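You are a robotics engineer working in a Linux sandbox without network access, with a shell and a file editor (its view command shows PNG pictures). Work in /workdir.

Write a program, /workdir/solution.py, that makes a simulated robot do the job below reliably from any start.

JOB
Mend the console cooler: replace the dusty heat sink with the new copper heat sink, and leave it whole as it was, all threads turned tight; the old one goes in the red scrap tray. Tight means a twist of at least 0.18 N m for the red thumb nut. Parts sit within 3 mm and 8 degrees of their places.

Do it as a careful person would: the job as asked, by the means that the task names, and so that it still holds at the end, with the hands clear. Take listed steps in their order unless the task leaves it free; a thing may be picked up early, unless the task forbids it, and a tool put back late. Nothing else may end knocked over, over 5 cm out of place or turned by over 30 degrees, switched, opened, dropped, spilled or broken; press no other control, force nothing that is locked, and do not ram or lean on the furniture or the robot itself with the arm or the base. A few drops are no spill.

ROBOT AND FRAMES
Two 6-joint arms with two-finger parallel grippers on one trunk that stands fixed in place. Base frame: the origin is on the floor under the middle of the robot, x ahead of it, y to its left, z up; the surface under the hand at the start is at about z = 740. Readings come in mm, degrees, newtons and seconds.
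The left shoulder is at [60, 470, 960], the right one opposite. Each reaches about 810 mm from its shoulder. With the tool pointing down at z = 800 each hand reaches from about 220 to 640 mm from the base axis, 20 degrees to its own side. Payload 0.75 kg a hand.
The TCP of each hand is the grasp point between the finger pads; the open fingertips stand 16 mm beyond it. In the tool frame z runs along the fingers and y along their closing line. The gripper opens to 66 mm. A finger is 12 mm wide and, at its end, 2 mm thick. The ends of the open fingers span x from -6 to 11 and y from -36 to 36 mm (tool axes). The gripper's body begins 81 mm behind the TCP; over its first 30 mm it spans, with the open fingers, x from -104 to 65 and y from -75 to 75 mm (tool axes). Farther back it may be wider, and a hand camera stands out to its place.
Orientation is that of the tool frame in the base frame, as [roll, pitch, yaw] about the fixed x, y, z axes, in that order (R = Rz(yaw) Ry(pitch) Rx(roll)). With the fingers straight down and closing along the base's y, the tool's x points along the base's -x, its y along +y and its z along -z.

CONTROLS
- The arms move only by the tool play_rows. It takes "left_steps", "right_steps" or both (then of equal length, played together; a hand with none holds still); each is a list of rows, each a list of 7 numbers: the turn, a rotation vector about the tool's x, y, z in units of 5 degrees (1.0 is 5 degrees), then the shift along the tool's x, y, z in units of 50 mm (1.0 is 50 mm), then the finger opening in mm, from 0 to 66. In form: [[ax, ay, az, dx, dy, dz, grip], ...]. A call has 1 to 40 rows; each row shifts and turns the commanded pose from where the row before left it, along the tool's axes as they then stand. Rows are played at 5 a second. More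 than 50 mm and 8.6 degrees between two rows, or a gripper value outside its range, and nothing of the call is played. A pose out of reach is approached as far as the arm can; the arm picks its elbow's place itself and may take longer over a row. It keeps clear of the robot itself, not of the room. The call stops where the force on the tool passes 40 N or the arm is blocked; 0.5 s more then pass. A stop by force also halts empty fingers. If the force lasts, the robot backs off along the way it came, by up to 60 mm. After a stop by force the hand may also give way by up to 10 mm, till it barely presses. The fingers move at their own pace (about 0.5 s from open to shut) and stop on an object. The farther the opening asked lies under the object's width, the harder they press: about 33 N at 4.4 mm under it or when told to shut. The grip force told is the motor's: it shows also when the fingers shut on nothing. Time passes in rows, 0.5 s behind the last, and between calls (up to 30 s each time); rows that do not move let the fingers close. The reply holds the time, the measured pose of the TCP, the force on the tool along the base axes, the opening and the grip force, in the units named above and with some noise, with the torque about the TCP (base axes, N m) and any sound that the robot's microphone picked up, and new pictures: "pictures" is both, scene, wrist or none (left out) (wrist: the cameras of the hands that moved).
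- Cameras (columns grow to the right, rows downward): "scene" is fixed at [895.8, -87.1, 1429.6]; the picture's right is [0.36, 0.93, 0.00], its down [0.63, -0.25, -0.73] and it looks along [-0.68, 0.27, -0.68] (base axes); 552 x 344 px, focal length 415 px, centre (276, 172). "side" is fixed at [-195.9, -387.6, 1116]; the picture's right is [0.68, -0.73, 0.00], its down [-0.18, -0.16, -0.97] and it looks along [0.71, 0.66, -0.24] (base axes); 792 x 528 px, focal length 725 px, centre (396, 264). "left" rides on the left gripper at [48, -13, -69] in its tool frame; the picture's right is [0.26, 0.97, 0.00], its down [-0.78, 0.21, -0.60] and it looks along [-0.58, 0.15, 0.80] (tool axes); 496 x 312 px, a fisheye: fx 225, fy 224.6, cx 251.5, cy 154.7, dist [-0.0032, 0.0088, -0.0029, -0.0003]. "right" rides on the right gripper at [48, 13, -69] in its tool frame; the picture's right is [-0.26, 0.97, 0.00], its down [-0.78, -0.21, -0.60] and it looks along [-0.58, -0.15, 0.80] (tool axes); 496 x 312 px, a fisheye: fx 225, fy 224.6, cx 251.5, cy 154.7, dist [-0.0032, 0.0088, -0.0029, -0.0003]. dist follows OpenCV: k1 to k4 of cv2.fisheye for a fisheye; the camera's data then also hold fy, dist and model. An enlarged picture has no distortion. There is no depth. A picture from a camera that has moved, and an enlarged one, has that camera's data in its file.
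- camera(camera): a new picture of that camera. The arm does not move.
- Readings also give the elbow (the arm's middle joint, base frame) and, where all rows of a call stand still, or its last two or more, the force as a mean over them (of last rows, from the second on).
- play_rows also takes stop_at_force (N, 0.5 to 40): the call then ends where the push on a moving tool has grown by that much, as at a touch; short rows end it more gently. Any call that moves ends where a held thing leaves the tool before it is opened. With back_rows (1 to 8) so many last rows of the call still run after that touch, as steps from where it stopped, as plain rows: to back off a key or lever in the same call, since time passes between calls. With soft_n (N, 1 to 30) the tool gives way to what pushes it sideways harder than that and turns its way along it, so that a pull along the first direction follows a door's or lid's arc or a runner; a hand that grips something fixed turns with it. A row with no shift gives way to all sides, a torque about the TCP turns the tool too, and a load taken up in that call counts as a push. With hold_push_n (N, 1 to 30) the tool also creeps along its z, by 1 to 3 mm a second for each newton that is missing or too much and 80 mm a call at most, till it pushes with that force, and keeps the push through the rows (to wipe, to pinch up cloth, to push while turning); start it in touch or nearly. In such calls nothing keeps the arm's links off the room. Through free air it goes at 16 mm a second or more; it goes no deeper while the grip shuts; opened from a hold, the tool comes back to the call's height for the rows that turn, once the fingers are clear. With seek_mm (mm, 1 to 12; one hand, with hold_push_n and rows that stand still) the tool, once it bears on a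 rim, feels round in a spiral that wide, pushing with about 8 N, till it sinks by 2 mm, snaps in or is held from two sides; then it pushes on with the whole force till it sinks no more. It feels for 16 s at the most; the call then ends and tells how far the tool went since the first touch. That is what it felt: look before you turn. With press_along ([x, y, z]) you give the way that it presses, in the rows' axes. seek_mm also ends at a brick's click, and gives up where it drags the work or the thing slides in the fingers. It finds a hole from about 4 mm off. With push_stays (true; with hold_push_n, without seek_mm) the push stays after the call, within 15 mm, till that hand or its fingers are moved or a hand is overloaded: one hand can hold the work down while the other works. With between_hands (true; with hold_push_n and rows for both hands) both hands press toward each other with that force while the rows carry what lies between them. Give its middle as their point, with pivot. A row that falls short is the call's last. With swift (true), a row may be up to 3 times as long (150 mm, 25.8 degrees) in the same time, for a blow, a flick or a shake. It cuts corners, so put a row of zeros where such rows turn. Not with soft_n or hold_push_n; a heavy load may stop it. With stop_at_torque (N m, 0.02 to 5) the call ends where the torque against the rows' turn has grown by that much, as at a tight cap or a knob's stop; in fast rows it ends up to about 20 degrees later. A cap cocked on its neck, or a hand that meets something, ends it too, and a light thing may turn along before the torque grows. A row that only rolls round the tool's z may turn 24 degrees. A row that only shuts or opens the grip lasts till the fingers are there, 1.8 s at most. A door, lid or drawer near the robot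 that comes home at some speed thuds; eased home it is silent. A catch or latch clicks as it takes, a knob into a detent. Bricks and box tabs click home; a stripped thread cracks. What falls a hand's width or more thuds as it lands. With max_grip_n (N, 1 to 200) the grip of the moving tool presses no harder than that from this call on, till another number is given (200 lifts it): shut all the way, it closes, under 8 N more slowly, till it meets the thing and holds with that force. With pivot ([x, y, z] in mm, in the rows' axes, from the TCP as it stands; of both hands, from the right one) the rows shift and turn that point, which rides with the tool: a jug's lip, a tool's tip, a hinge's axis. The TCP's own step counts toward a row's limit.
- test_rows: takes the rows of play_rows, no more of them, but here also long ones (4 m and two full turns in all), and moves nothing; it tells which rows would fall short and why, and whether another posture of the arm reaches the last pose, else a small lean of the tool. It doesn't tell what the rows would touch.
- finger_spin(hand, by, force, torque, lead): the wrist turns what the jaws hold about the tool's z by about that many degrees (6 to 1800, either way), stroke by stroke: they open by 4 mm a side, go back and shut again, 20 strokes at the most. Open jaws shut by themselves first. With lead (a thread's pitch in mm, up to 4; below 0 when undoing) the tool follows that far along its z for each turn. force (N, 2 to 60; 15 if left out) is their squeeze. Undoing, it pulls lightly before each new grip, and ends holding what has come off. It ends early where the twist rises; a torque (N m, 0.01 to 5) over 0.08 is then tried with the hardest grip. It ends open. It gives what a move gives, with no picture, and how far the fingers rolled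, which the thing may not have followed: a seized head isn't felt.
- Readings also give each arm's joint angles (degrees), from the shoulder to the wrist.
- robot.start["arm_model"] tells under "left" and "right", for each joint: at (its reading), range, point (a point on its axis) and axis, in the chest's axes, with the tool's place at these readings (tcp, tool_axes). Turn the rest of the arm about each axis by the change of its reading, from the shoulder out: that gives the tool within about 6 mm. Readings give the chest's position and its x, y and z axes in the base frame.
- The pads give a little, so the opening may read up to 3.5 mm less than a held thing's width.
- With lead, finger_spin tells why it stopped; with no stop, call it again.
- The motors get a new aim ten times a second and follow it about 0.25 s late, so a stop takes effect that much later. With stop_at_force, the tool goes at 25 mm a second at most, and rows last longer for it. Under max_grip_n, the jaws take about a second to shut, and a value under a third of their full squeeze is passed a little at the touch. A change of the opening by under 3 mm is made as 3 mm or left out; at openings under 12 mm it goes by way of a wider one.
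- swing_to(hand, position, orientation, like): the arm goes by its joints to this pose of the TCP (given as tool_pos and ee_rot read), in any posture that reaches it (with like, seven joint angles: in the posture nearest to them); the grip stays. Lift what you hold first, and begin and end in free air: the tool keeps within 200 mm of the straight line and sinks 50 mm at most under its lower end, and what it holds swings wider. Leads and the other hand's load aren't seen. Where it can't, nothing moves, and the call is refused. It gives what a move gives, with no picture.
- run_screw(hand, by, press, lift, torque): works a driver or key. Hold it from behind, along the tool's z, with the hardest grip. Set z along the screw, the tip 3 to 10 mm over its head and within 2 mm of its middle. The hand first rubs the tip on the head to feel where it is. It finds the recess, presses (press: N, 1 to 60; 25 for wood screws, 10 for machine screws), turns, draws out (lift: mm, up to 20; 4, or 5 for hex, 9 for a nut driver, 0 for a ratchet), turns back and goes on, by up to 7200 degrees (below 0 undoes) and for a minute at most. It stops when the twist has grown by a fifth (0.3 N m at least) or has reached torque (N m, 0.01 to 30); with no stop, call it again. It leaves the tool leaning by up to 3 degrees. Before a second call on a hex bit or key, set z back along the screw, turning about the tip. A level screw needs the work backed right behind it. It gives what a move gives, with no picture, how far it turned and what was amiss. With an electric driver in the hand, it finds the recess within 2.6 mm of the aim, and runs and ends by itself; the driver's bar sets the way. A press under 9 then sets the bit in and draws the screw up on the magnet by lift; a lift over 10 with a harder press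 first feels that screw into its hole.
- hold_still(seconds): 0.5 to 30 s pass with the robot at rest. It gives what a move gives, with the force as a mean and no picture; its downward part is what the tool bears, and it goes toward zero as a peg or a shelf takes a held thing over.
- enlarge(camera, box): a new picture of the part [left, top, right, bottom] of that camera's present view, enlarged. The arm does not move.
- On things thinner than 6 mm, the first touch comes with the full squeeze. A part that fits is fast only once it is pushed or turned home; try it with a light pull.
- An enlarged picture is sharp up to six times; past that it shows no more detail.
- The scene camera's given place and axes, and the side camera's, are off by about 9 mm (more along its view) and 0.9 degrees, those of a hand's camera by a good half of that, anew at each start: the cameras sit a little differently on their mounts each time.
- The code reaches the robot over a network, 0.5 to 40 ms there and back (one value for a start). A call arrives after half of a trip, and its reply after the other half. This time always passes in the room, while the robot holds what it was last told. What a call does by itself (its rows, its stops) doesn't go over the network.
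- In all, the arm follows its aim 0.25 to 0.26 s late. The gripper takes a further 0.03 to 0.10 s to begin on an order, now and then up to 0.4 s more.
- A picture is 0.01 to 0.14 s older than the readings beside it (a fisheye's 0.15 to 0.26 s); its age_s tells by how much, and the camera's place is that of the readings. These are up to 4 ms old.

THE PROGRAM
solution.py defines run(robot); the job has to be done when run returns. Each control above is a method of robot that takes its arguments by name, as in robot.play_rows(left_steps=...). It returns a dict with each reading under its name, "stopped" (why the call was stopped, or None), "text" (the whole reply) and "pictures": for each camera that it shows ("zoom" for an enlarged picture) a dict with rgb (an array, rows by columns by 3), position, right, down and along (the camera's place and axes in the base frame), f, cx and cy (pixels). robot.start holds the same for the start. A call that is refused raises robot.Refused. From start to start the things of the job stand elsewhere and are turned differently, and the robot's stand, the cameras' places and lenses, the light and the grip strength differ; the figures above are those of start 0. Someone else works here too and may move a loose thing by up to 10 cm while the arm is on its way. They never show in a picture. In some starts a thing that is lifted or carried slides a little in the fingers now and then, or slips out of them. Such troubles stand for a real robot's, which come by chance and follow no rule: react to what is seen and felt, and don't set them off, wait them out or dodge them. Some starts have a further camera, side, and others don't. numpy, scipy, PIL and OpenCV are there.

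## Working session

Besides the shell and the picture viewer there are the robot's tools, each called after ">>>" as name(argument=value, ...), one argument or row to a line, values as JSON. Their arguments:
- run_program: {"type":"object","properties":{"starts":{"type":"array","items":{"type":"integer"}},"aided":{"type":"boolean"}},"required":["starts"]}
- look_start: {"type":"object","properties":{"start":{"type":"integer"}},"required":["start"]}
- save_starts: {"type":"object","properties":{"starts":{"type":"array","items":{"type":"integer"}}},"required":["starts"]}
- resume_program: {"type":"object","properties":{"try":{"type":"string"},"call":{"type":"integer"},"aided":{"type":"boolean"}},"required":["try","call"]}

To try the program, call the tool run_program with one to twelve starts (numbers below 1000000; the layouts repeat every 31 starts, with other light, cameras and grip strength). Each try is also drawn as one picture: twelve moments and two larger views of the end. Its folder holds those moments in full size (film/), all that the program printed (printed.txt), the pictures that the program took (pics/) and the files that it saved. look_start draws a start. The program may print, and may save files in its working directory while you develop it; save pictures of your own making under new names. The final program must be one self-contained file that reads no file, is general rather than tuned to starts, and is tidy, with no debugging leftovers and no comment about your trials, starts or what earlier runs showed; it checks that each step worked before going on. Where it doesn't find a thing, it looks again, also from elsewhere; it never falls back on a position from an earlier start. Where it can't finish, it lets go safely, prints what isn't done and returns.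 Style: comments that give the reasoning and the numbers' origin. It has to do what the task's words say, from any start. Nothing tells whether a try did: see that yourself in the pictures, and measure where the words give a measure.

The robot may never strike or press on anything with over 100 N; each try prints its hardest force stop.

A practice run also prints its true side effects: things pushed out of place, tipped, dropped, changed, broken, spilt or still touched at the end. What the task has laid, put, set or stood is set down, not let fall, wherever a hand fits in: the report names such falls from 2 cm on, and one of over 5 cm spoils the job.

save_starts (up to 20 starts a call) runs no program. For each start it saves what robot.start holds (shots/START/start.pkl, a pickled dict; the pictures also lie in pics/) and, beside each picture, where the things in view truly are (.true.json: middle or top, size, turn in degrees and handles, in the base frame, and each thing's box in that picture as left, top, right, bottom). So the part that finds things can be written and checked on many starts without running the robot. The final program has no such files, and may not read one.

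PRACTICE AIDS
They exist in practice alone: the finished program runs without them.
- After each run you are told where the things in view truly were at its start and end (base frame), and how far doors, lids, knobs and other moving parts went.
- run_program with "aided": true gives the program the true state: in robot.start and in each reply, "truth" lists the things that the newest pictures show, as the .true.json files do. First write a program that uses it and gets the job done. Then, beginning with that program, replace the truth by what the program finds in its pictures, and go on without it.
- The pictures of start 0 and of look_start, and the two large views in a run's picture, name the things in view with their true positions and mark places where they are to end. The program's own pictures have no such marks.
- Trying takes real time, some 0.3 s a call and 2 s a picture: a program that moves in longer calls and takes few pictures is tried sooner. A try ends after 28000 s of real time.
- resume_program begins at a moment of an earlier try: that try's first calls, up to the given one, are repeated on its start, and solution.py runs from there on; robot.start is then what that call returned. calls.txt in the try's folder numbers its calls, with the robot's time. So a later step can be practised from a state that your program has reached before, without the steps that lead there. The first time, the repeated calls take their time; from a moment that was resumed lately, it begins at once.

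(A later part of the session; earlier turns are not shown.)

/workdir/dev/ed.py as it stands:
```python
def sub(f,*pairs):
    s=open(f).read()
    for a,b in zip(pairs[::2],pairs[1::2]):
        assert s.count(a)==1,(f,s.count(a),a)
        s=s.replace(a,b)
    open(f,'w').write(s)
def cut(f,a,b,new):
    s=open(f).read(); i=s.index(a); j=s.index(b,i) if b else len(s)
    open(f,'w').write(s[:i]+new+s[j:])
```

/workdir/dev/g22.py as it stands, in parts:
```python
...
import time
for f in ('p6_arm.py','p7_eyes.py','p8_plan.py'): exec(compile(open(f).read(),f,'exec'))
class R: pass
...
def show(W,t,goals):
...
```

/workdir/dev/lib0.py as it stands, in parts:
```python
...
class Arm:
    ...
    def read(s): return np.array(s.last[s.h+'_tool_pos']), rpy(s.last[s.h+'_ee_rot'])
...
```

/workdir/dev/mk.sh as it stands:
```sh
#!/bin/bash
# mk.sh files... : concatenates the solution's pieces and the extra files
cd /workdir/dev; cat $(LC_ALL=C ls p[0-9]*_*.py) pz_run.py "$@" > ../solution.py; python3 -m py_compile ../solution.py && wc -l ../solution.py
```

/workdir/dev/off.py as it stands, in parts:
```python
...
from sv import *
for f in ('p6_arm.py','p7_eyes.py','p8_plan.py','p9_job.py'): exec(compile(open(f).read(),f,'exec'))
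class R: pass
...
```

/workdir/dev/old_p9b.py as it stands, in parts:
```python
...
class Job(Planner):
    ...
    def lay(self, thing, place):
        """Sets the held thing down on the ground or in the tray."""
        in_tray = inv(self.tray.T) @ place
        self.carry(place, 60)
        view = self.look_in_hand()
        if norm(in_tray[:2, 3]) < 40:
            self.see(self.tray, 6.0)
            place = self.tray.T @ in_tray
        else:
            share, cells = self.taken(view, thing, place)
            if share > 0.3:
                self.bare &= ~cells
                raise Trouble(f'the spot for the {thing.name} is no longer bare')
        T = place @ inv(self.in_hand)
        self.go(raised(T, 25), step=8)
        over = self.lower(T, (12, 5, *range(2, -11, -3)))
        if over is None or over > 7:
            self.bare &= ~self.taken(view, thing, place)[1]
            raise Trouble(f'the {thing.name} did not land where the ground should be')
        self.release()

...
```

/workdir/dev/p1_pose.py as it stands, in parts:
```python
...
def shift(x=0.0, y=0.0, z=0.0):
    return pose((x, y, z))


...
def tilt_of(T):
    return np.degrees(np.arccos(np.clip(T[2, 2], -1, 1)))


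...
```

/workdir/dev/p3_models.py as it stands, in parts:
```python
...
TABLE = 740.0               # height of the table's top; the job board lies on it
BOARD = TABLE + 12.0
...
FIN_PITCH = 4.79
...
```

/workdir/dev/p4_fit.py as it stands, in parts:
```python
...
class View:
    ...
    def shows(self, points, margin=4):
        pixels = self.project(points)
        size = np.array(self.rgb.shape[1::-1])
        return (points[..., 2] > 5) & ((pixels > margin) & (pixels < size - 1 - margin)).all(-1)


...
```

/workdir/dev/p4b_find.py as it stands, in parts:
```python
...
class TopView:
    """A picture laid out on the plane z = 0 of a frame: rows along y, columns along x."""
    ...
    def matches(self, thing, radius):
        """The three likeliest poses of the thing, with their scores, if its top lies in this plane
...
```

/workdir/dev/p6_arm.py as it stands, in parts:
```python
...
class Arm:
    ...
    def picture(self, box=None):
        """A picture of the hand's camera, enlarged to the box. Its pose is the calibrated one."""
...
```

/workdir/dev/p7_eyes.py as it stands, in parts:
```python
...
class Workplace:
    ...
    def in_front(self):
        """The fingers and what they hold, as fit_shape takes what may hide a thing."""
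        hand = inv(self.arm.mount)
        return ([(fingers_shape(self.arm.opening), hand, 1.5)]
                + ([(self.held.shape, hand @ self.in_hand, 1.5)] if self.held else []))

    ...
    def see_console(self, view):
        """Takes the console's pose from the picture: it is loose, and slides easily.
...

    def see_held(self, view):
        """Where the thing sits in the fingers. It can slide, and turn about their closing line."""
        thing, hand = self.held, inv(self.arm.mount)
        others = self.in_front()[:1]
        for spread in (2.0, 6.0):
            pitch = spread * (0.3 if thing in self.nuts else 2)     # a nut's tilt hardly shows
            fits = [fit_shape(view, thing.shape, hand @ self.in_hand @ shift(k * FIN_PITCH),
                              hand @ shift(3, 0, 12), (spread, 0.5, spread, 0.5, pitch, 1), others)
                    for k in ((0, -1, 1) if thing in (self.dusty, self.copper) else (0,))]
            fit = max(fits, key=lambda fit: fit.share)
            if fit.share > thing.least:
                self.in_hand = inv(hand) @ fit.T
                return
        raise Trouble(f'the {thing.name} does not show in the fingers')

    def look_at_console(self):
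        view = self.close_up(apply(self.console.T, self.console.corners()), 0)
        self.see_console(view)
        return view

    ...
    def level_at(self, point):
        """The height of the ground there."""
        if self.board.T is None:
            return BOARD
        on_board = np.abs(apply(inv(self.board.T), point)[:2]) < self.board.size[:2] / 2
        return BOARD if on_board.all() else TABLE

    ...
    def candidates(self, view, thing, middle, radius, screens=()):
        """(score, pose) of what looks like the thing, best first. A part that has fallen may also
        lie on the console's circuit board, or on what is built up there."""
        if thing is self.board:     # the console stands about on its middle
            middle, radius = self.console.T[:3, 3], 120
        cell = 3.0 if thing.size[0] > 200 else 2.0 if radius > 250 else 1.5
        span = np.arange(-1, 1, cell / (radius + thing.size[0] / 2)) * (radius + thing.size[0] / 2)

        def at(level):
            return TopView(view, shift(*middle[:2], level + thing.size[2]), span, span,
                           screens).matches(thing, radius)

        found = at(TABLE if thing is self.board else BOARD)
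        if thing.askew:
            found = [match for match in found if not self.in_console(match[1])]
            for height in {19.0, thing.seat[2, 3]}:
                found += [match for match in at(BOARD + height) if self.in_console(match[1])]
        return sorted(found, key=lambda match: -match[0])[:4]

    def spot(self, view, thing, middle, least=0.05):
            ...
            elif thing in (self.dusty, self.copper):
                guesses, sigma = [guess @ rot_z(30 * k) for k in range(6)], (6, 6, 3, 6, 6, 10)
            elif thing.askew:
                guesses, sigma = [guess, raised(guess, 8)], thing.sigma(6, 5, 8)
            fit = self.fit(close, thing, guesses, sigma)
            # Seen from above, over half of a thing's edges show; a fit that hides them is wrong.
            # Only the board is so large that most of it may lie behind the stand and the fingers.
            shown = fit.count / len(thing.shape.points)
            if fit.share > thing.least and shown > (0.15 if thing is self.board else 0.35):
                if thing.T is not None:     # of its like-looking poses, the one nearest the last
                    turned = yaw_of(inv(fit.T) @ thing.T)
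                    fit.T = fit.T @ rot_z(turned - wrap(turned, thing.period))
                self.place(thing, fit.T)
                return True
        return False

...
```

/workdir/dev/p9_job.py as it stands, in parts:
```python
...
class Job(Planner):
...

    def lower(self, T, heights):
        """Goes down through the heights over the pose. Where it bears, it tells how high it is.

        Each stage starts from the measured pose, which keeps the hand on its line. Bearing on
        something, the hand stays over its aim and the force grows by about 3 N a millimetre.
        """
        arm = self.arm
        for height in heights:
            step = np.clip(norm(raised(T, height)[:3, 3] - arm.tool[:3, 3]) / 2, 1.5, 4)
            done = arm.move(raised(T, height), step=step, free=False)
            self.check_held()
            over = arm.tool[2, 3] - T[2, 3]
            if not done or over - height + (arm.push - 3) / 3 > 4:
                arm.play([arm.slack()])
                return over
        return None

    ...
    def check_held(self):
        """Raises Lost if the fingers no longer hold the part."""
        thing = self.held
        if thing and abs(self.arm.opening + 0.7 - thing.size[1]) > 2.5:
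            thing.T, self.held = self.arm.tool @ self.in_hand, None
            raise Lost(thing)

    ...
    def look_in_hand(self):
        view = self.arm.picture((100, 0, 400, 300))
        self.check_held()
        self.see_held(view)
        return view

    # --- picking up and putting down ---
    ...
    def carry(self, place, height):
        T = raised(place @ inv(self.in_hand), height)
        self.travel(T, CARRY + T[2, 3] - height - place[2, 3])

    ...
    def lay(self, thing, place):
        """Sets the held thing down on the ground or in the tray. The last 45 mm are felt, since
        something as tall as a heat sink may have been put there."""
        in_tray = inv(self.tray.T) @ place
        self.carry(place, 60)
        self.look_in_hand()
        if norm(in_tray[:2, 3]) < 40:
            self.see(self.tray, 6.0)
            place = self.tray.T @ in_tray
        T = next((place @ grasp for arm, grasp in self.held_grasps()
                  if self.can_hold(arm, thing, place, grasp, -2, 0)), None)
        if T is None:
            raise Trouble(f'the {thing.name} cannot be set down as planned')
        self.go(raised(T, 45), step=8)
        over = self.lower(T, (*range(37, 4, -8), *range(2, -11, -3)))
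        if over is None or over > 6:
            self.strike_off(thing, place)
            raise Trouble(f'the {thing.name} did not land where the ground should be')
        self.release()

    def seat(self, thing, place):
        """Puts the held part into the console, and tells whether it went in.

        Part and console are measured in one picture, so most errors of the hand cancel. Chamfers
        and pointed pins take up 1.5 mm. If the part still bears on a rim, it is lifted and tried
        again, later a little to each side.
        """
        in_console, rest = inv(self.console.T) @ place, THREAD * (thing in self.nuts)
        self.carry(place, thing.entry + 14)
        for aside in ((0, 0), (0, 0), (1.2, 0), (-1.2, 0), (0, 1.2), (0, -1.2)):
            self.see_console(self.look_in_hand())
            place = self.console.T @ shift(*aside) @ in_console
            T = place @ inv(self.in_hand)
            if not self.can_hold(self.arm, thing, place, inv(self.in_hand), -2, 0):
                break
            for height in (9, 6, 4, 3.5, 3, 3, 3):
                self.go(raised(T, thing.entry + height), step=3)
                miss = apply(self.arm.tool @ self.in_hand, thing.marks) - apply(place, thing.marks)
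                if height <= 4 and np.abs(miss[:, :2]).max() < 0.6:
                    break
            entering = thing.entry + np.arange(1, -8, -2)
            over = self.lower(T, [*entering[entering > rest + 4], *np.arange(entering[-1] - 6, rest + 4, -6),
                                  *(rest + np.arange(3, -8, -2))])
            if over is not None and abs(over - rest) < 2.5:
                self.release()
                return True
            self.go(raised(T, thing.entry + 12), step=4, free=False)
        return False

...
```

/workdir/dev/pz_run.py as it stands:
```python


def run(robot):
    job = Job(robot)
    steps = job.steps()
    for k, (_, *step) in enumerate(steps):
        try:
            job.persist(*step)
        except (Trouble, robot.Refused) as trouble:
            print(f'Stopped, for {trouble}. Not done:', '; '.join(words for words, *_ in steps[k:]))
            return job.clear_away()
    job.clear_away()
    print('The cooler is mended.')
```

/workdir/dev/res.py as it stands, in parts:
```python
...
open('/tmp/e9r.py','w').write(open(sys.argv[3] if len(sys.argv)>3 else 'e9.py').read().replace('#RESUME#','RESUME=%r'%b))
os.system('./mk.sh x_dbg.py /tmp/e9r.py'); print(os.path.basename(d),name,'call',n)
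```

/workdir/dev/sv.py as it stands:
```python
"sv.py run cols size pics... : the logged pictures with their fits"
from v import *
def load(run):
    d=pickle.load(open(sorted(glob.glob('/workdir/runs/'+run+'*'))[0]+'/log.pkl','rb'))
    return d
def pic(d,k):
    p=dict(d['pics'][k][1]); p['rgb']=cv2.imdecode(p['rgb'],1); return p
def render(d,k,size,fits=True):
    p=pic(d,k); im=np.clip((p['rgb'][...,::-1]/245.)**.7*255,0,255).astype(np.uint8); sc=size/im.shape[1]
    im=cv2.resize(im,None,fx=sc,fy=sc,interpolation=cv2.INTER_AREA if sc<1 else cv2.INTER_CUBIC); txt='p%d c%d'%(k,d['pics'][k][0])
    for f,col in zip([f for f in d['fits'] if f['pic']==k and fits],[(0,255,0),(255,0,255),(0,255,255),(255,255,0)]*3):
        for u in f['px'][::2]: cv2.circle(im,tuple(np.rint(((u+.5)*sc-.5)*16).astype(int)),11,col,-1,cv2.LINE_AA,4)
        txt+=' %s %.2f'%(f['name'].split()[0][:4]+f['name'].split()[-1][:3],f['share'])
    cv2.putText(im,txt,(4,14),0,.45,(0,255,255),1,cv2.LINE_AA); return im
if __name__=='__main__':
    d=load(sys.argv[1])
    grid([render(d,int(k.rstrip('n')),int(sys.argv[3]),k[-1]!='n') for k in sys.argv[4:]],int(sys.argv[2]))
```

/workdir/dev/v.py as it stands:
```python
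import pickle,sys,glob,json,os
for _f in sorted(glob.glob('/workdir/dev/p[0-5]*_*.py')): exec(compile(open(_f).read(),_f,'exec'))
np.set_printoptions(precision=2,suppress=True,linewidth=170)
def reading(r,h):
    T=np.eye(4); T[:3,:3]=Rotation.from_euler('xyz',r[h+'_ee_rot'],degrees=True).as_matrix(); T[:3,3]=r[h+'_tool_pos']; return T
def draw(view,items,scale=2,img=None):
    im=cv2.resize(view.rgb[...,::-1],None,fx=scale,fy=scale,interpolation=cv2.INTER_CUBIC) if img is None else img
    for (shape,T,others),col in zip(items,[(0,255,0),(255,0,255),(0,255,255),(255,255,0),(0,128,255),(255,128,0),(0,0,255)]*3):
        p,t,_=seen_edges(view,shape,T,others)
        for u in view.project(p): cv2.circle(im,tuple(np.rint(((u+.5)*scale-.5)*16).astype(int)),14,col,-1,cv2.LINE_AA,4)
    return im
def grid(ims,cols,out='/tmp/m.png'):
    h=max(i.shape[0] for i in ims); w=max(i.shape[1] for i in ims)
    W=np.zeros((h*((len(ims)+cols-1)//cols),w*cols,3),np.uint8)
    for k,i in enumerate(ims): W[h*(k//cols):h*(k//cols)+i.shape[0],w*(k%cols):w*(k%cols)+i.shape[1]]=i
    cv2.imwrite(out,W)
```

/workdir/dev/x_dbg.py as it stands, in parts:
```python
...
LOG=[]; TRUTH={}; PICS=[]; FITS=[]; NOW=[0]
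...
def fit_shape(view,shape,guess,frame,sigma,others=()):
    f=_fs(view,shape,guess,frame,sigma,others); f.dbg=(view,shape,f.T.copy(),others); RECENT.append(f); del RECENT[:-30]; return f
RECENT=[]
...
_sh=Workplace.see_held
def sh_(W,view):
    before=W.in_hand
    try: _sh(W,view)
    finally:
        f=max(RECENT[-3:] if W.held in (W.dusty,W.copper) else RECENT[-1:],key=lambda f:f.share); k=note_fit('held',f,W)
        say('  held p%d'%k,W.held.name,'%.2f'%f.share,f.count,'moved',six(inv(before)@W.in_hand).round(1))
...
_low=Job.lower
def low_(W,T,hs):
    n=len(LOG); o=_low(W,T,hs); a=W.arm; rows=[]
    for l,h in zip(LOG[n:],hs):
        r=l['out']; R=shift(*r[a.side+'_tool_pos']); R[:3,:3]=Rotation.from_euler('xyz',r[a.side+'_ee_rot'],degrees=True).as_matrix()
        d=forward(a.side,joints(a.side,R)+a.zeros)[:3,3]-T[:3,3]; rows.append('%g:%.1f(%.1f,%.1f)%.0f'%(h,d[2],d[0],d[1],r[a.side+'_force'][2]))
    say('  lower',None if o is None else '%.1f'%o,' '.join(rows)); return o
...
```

View /tmp/m1.png

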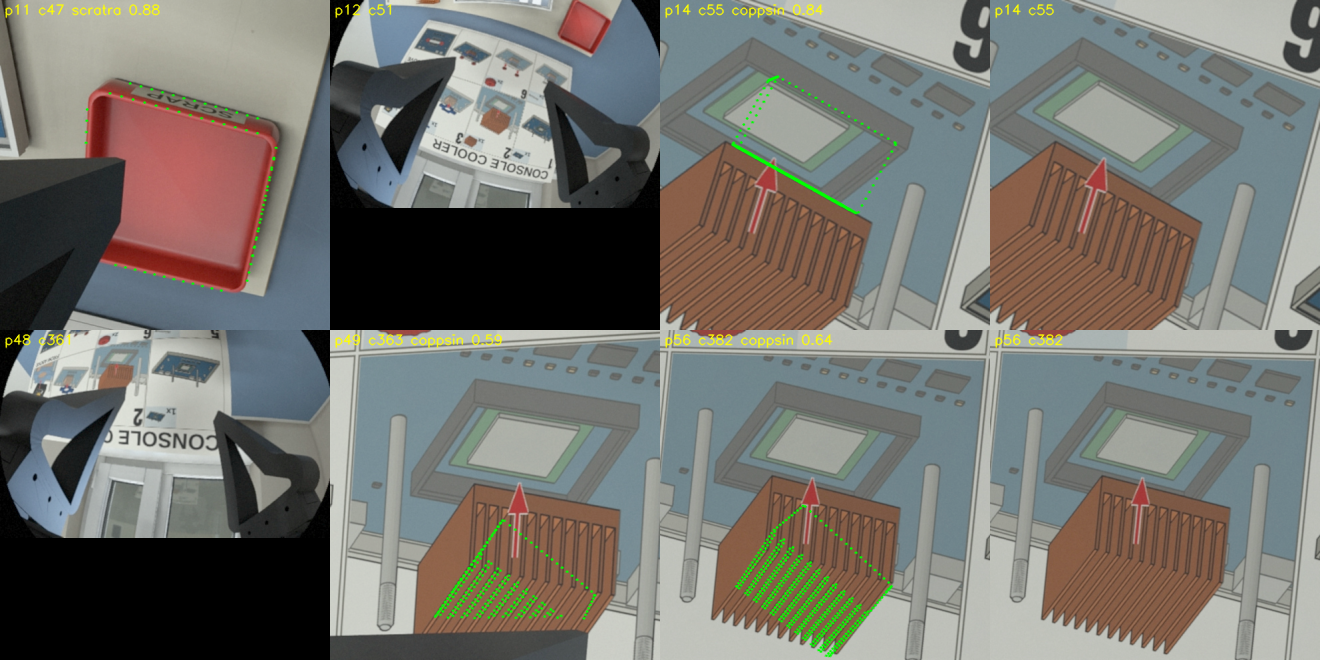

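View /tmp/m2.png

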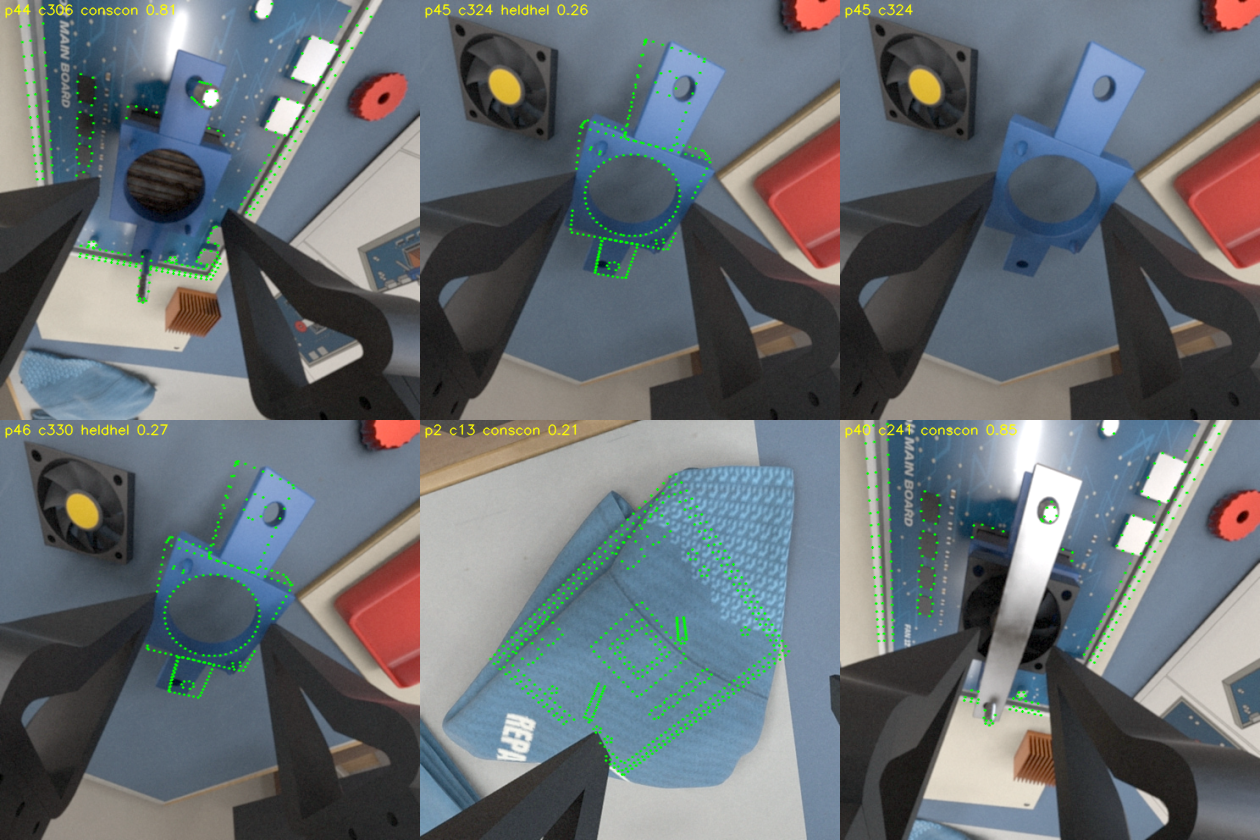

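```bash
cd /workdir/dev && python3 - <<'E'
import pickle,numpy as np
d=pickle.load(open('../runs/040_start16/log.pkl','rb'))
for i,l in enumerate(d['log'][308:340],309):
    o=l['out']
    if 'left_opening' in o:
        tr=[t for t in (o.get('truth') or []) if 'collar' in t['name']] if not isinstance(o.get('truth'),dict) else [t for t in o['truth']['things'] if 'collar' in t['name']]
        print(i,l['call'],len(l['args'].get('left_steps',[])),o['time'],o['left_tool_pos'],o['left_ee_rot'],o['left_opening'],o['left_gripper_force'],[(t['centre'],t['yaw'],t['tilt']) for t in tr])
E
python3 sv.py 040_start16 2 700 45n 47n
```

```text
309 play_rows 2 467.9 [381.8, 35.5, 828.3] [-177.8, 2.3, 90.6] 64.0 0.0 [([382.0, 39.0, 813.0], -88.0, 0)]
310 play_rows 2 468.8 [381.7, 36.5, 824.5] [-178.0, 2.3, 91.1] 64.0 0.0 [([382.0, 39.0, 813.0], -88.0, 0)]
311 play_rows 1 469.5 [381.4, 36.1, 826.2] [-177.7, 2.2, 91.1] 64.0 0.2 [([382.0, 39.0, 813.0], -88.0, 0)]
312 play_rows 3 471.1 [381.4, 36.0, 826.3] [-177.7, 2.2, 91.1] 53.0 19.2 [([382.0, 39.0, 813.0], -88.0, 0)]
313 play_rows 2 472.0 [381.7, 35.6, 828.5] [-177.7, 2.2, 91.1] 53.0 19.3 [([383.0, 39.0, 815.0], -88.0, 0)]
314 play_rows 3 473.1 [381.7, 35.6, 831.2] [-177.7, 2.3, 91.1] 53.0 19.0 [([382.0, 39.0, 818.0], -88.0, 0)]
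315 play_rows 4 474.4 [381.1, 36.2, 834.7] [-177.6, 2.2, 91.1] 53.0 19.1 [([382.0, 39.0, 821.0], -88.0, 0)]
316 play_rows 4 475.8 [380.9, 36.1, 845.1] [-177.5, 2.1, 91.1] 53.0 19.5 [([382.0, 39.0, 832.0], -88.0, 0)]
317 play_rows 5 477.3 [380.7, 36.2, 859.6] [-177.4, 2.1, 90.8] 53.0 19.4 [([382.0, 39.0, 846.0], -88.0, 1)]
318 play_rows 5 478.8 [380.1, 36.5, 875.8] [-177.3, 1.9, 90.7] 53.0 19.4 [([381.0, 40.0, 863.0], -88.0, 2)]
319 play_rows 5 480.3 [380.4, 37.0, 890.7] [-177.4, 1.8, 90.6] 53.0 19.4 [([382.0, 40.0, 877.0], -88.0, 2)]
320 swing_to 0 481.1 [380.4, 36.4, 891.1] [-177.5, 2.0, 90.6] 53.0 20.0 [([382.0, 40.0, 878.0], -88.0, 2)]
321 play_rows 40 489.6 [498.1, 350.0, 897.8] [178.6, -2.9, -68.9] 52.8 18.2 [([500.0, 347.0, 885.0], 106.0, 1)]
322 play_rows 6 491.3 [507.7, 372.3, 825.3] [178.6, -2.8, -54.9] 52.8 18.3 [([510.0, 369.0, 813.0], 119.0, 2)]
323 hold_still 0 492.4 [507.4, 372.5, 824.8] [178.6, -2.6, -54.7] 52.8 18.2 [([509.0, 369.0, 812.0], 119.0, 2)]
325 play_rows 7 495.0 [506.7, 372.2, 852.3] [178.4, -2.8, -54.9] 52.0 19.5 [([509.0, 369.0, 840.0], 115.0, 2)]
326 play_rows 5 496.5 [505.9, 372.2, 895.5] [178.2, -2.8, -54.9] 52.0 19.2 [([508.0, 370.0, 883.0], 115.0, 2)]
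327 swing_to 0 497.5 [506.0, 371.9, 895.8] [178.2, -2.9, -54.9] 52.0 18.7 [([508.0, 369.0, 883.0], 115.0, 2)]
328 play_rows 5 499.0 [508.5, 371.4, 823.7] [178.4, -2.4, -55.6] 52.0 18.9 [([510.0, 368.0, 811.0], 114.0, 2)]
329 hold_still 0 500.0 [508.4, 371.4, 823.2] [178.4, -2.4, -55.6] 52.0 19.4 [([510.0, 368.0, 811.0], 114.0, 2)]
331 play_rows 7 502.1 [507.1, 371.5, 847.8] [178.5, -2.4, -55.6] 52.0 19.4 [([509.0, 369.0, 835.0], 114.0, 1)]
332 play_rows 5 503.8 [505.5, 371.3, 895.4] [178.6, -2.8, -56.2] 52.0 18.9 [([508.0, 369.0, 883.0], 114.0, 2)]
333 swing_to 0 504.7 [506.0, 370.8, 896.2] [178.6, -2.9, -56.2] 52.0 19.3 [([508.0, 368.0, 884.0], 114.0, 2)]
334 play_rows 5 506.2 [507.2, 372.9, 823.3] [178.3, -2.5, -54.7] 52.0 19.1 [([509.0, 370.0, 811.0], 114.0, 2)]
335 hold_still 0 507.3 [507.2, 372.9, 822.9] [178.3, -2.5, -54.7] 52.0 18.9 [([509.0, 370.0, 810.0], 114.0, 2)]
337 play_rows 7 509.5 [506.8, 372.8, 847.1] [178.0, -2.3, -54.8] 52.0 19.0 [([509.0, 370.0, 834.0], 115.0, 1)]
338 play_rows 5 511.0 [506.9, 372.4, 894.6] [177.7, -2.2, -54.9] 52.0 19.0 [([509.0, 370.0, 882.0], 115.0, 1)]
339 swing_to 0 512.0 [508.0, 371.8, 894.7] [177.8, -2.4, -54.8] 52.0 19.0 [([510.0, 369.0, 882.0], 115.0, 1)]
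340 play_rows 5 513.5 [505.6, 371.2, 824.1] [178.3, -2.4, -55.7] 52.0 19.2 [([507.0, 368.0, 812.0], 114.0, 1)]
```

View /tmp/m.png

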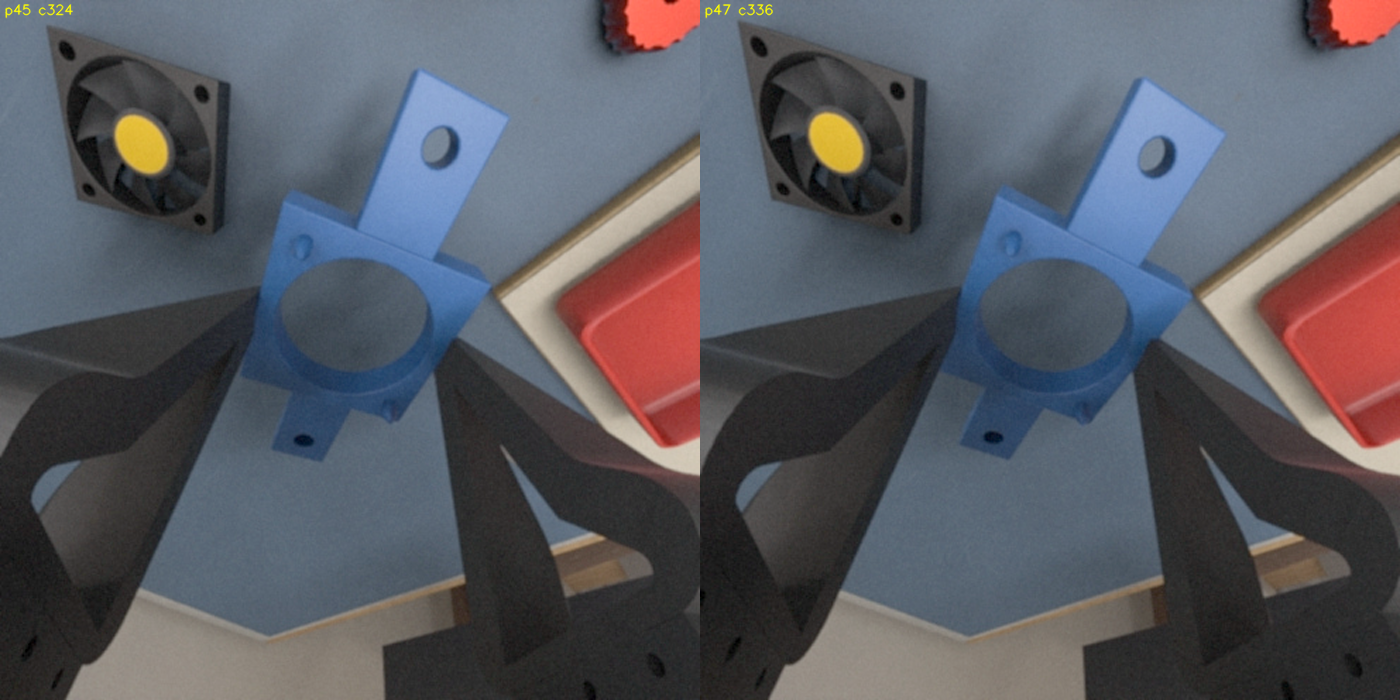

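```bash
cd /workdir/dev && cp p[0-9]*.py pz_run.py bak/ && python3 - <<'E'
exec(open('ed.py').read())
cut('p7_eyes.py','    def see_held(self, view):','    def look_at_console(self):','''    def see_held(self, view):
        """Notes where the part sits in the fingers, and tells whether it shows. It can slide and
        swing about their closing line; the collar can also swivel between them by 11 degrees."""
        thing, hand = self.held, inv(self.arm.mount)
        fins = [shift(k * FIN_PITCH) for k in (-1, 1) if thing in (self.dusty, self.copper)]
        for spread, turns in ((2.0, (0,)), (6.0, (0, -9, 9))):
            pitch = spread * (0.3 if thing in self.nuts else 2)     # a nut's tilt hardly shows
            fit = max((fit_shape(view, thing.shape, hand @ self.in_hand @ move, hand @ shift(3, 0, 12),
                                 (spread, 0.5, spread, 0.5, pitch, spread / 2), self.in_front()[:1])
                       for move in (*map(rot_z, turns), *fins)), key=lambda fit: fit.share)
            if fit.share > thing.least:
                self.in_hand = inv(hand) @ fit.T
                return True
        return False

''')
sub('p7_eyes.py','''        def at(level):
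            return TopView(view, shift(*middle[:2], level + thing.size[2]), span, span,
                           screens).matches(thing, radius)

        found = at(TABLE if thing is self.board else BOARD)
''','''        # The leaflet shows drawings of the parts. Till its place is known, only the board counts.
        screens = [*screens, *((shape, inv(view.pose) @ T, 10.0) for shape, T in self.fixtures[1:])]

        def at(level):
            return TopView(view, shift(*middle[:2], level + thing.size[2]), span, span,
                           screens).matches(thing, radius)

        found = at(TABLE if thing is self.board else BOARD)
        if self.board.T is not None and self.leaflet is None:
            found = [match for match in found if self.level_at(match[1][:3, 3]) == BOARD]
''','''
        span = np.arange(-1, 1, cell / (radius + thing.size[0] / 2)) * (radius + thing.size[0] / 2)

''','''
        span = np.arange(-radius - thing.size[0] / 2, radius + thing.size[0] / 2, cell)
''','''            if fit.share > thing.least and shown > (0.15 if thing is self.board else 0.35):''',
'''            if (fit.share > thing.least and shown > (0.15 if thing is self.board else 0.35)
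                    and tilt_of(fit.T) < 30):''')
sub('p9_job.py','''    def lower(self, T, heights):''','''    def lower(self, T, heights, behind=4):''',
'''        something, the hand stays over its aim and the force grows by about 3 N a millimetre.
''','''        something, the hand stays behind its aim and the force grows by about 3 N a millimetre.
''',
'''(arm.push - 3) / 3 > 4:''','''(arm.push - 3) / 3 > behind:''',
'''        view = self.arm.picture((100, 0, 400, 300))
        self.check_held()
        self.see_held(view)
        return view
''','''        """A picture past the held part, or None if that does not show."""
        view = self.arm.picture((100, 0, 400, 300))
        self.check_held()
        return view if self.see_held(view) else None
''',
'''        self.carry(place, 60)
        self.look_in_hand()
''','''        self.carry(place, 60)
        self.look_in_hand()         # if it does not show, it is set down as it was last seen
''',
'''        over = self.lower(T, (*range(37, 4, -8), *range(2, -11, -3)))
''','''        # At full reach, friction alone holds the hand back by up to 6 mm in such long stages.
        over = self.lower(T, range(37, 4, -8), 8) or self.lower(T, range(2, -11, -3))
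''',
'''            self.see_console(self.look_in_hand())
''','''            view = self.look_in_hand()
            if view is None:
                break
            self.see_console(view)
''')
sub('x_dbg.py','''    try: _sh(W,view)
    finally:
        f=max(RECENT[-3:] if W.held in (W.dusty,W.copper) else RECENT[-1:],key=lambda f:f.share)''','''    RECENT.clear()
    try: return _sh(W,view)
    finally:
        f=max(RECENT,key=lambda f:f.share)''',
'''def low_(W,T,hs):
    n=len(LOG); o=_low(W,T,hs)''','''def low_(W,T,hs,*b):
    n=len(LOG); o=_low(W,T,hs,*b)''')
E
./mk.sh x_dbg.py e9.py; grep -h "RECOVER" ../runs/0{33,34,35,36,37,38,39,40}_*/log.txt | cut -c12-80 | sed 's/|.*//' | sort | uniq -c | sort -rn | head -20; grep -l -i "thud" ../runs/*/log.txt
```

```text
1997 ../solution.py
     15 RECOVER there is no place for the dusty heat sink 
     12 RECOVER the copper heat sink is not where it was 
     11 RECOVER the spot for the first thumb nut is no longer bare 
     11 RECOVER the air collar is not where it was 
     10 RECOVER the first thumb nut is not where it was 
      9 RECOVER the right arm was stopped: stopped in row 5 (right hand): the
      9 RECOVER the clamp bar is not where it was 
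      9 RECOVER the air collar does not show in the fingers 
      8 RECOVER there is no way to move the second thumb nut 
      8 RECOVER the fingers slid off the first thumb nut 
      7 RECOVER the first thumb nut did not land where the ground should be 
      6 RECOVER there is no way to move the fan 
      6 RECOVER there is no place for the fan 
      5 RECOVER the right arm was stopped: stopped in row 6 (right hand): the
      5 RECOVER the right arm was stopped: None 
      4 RECOVER the fingers slid off the second thumb nut 
      4 RECOVER the dusty heat sink did not land where the ground should be 
      3 RECOVER the right arm was stopped: stopped in row 4 (right hand): the
      3 RECOVER the left arm was stopped: None 
      3 RECOVER the clamp bar cannot be gripped as planned grep: ../runs/037_*/log.txt: No such file or directory
grep: ../runs/038_*/log.txt: No such file or directory
grep: ../runs/039_*/log.txt: No such file or directory
```

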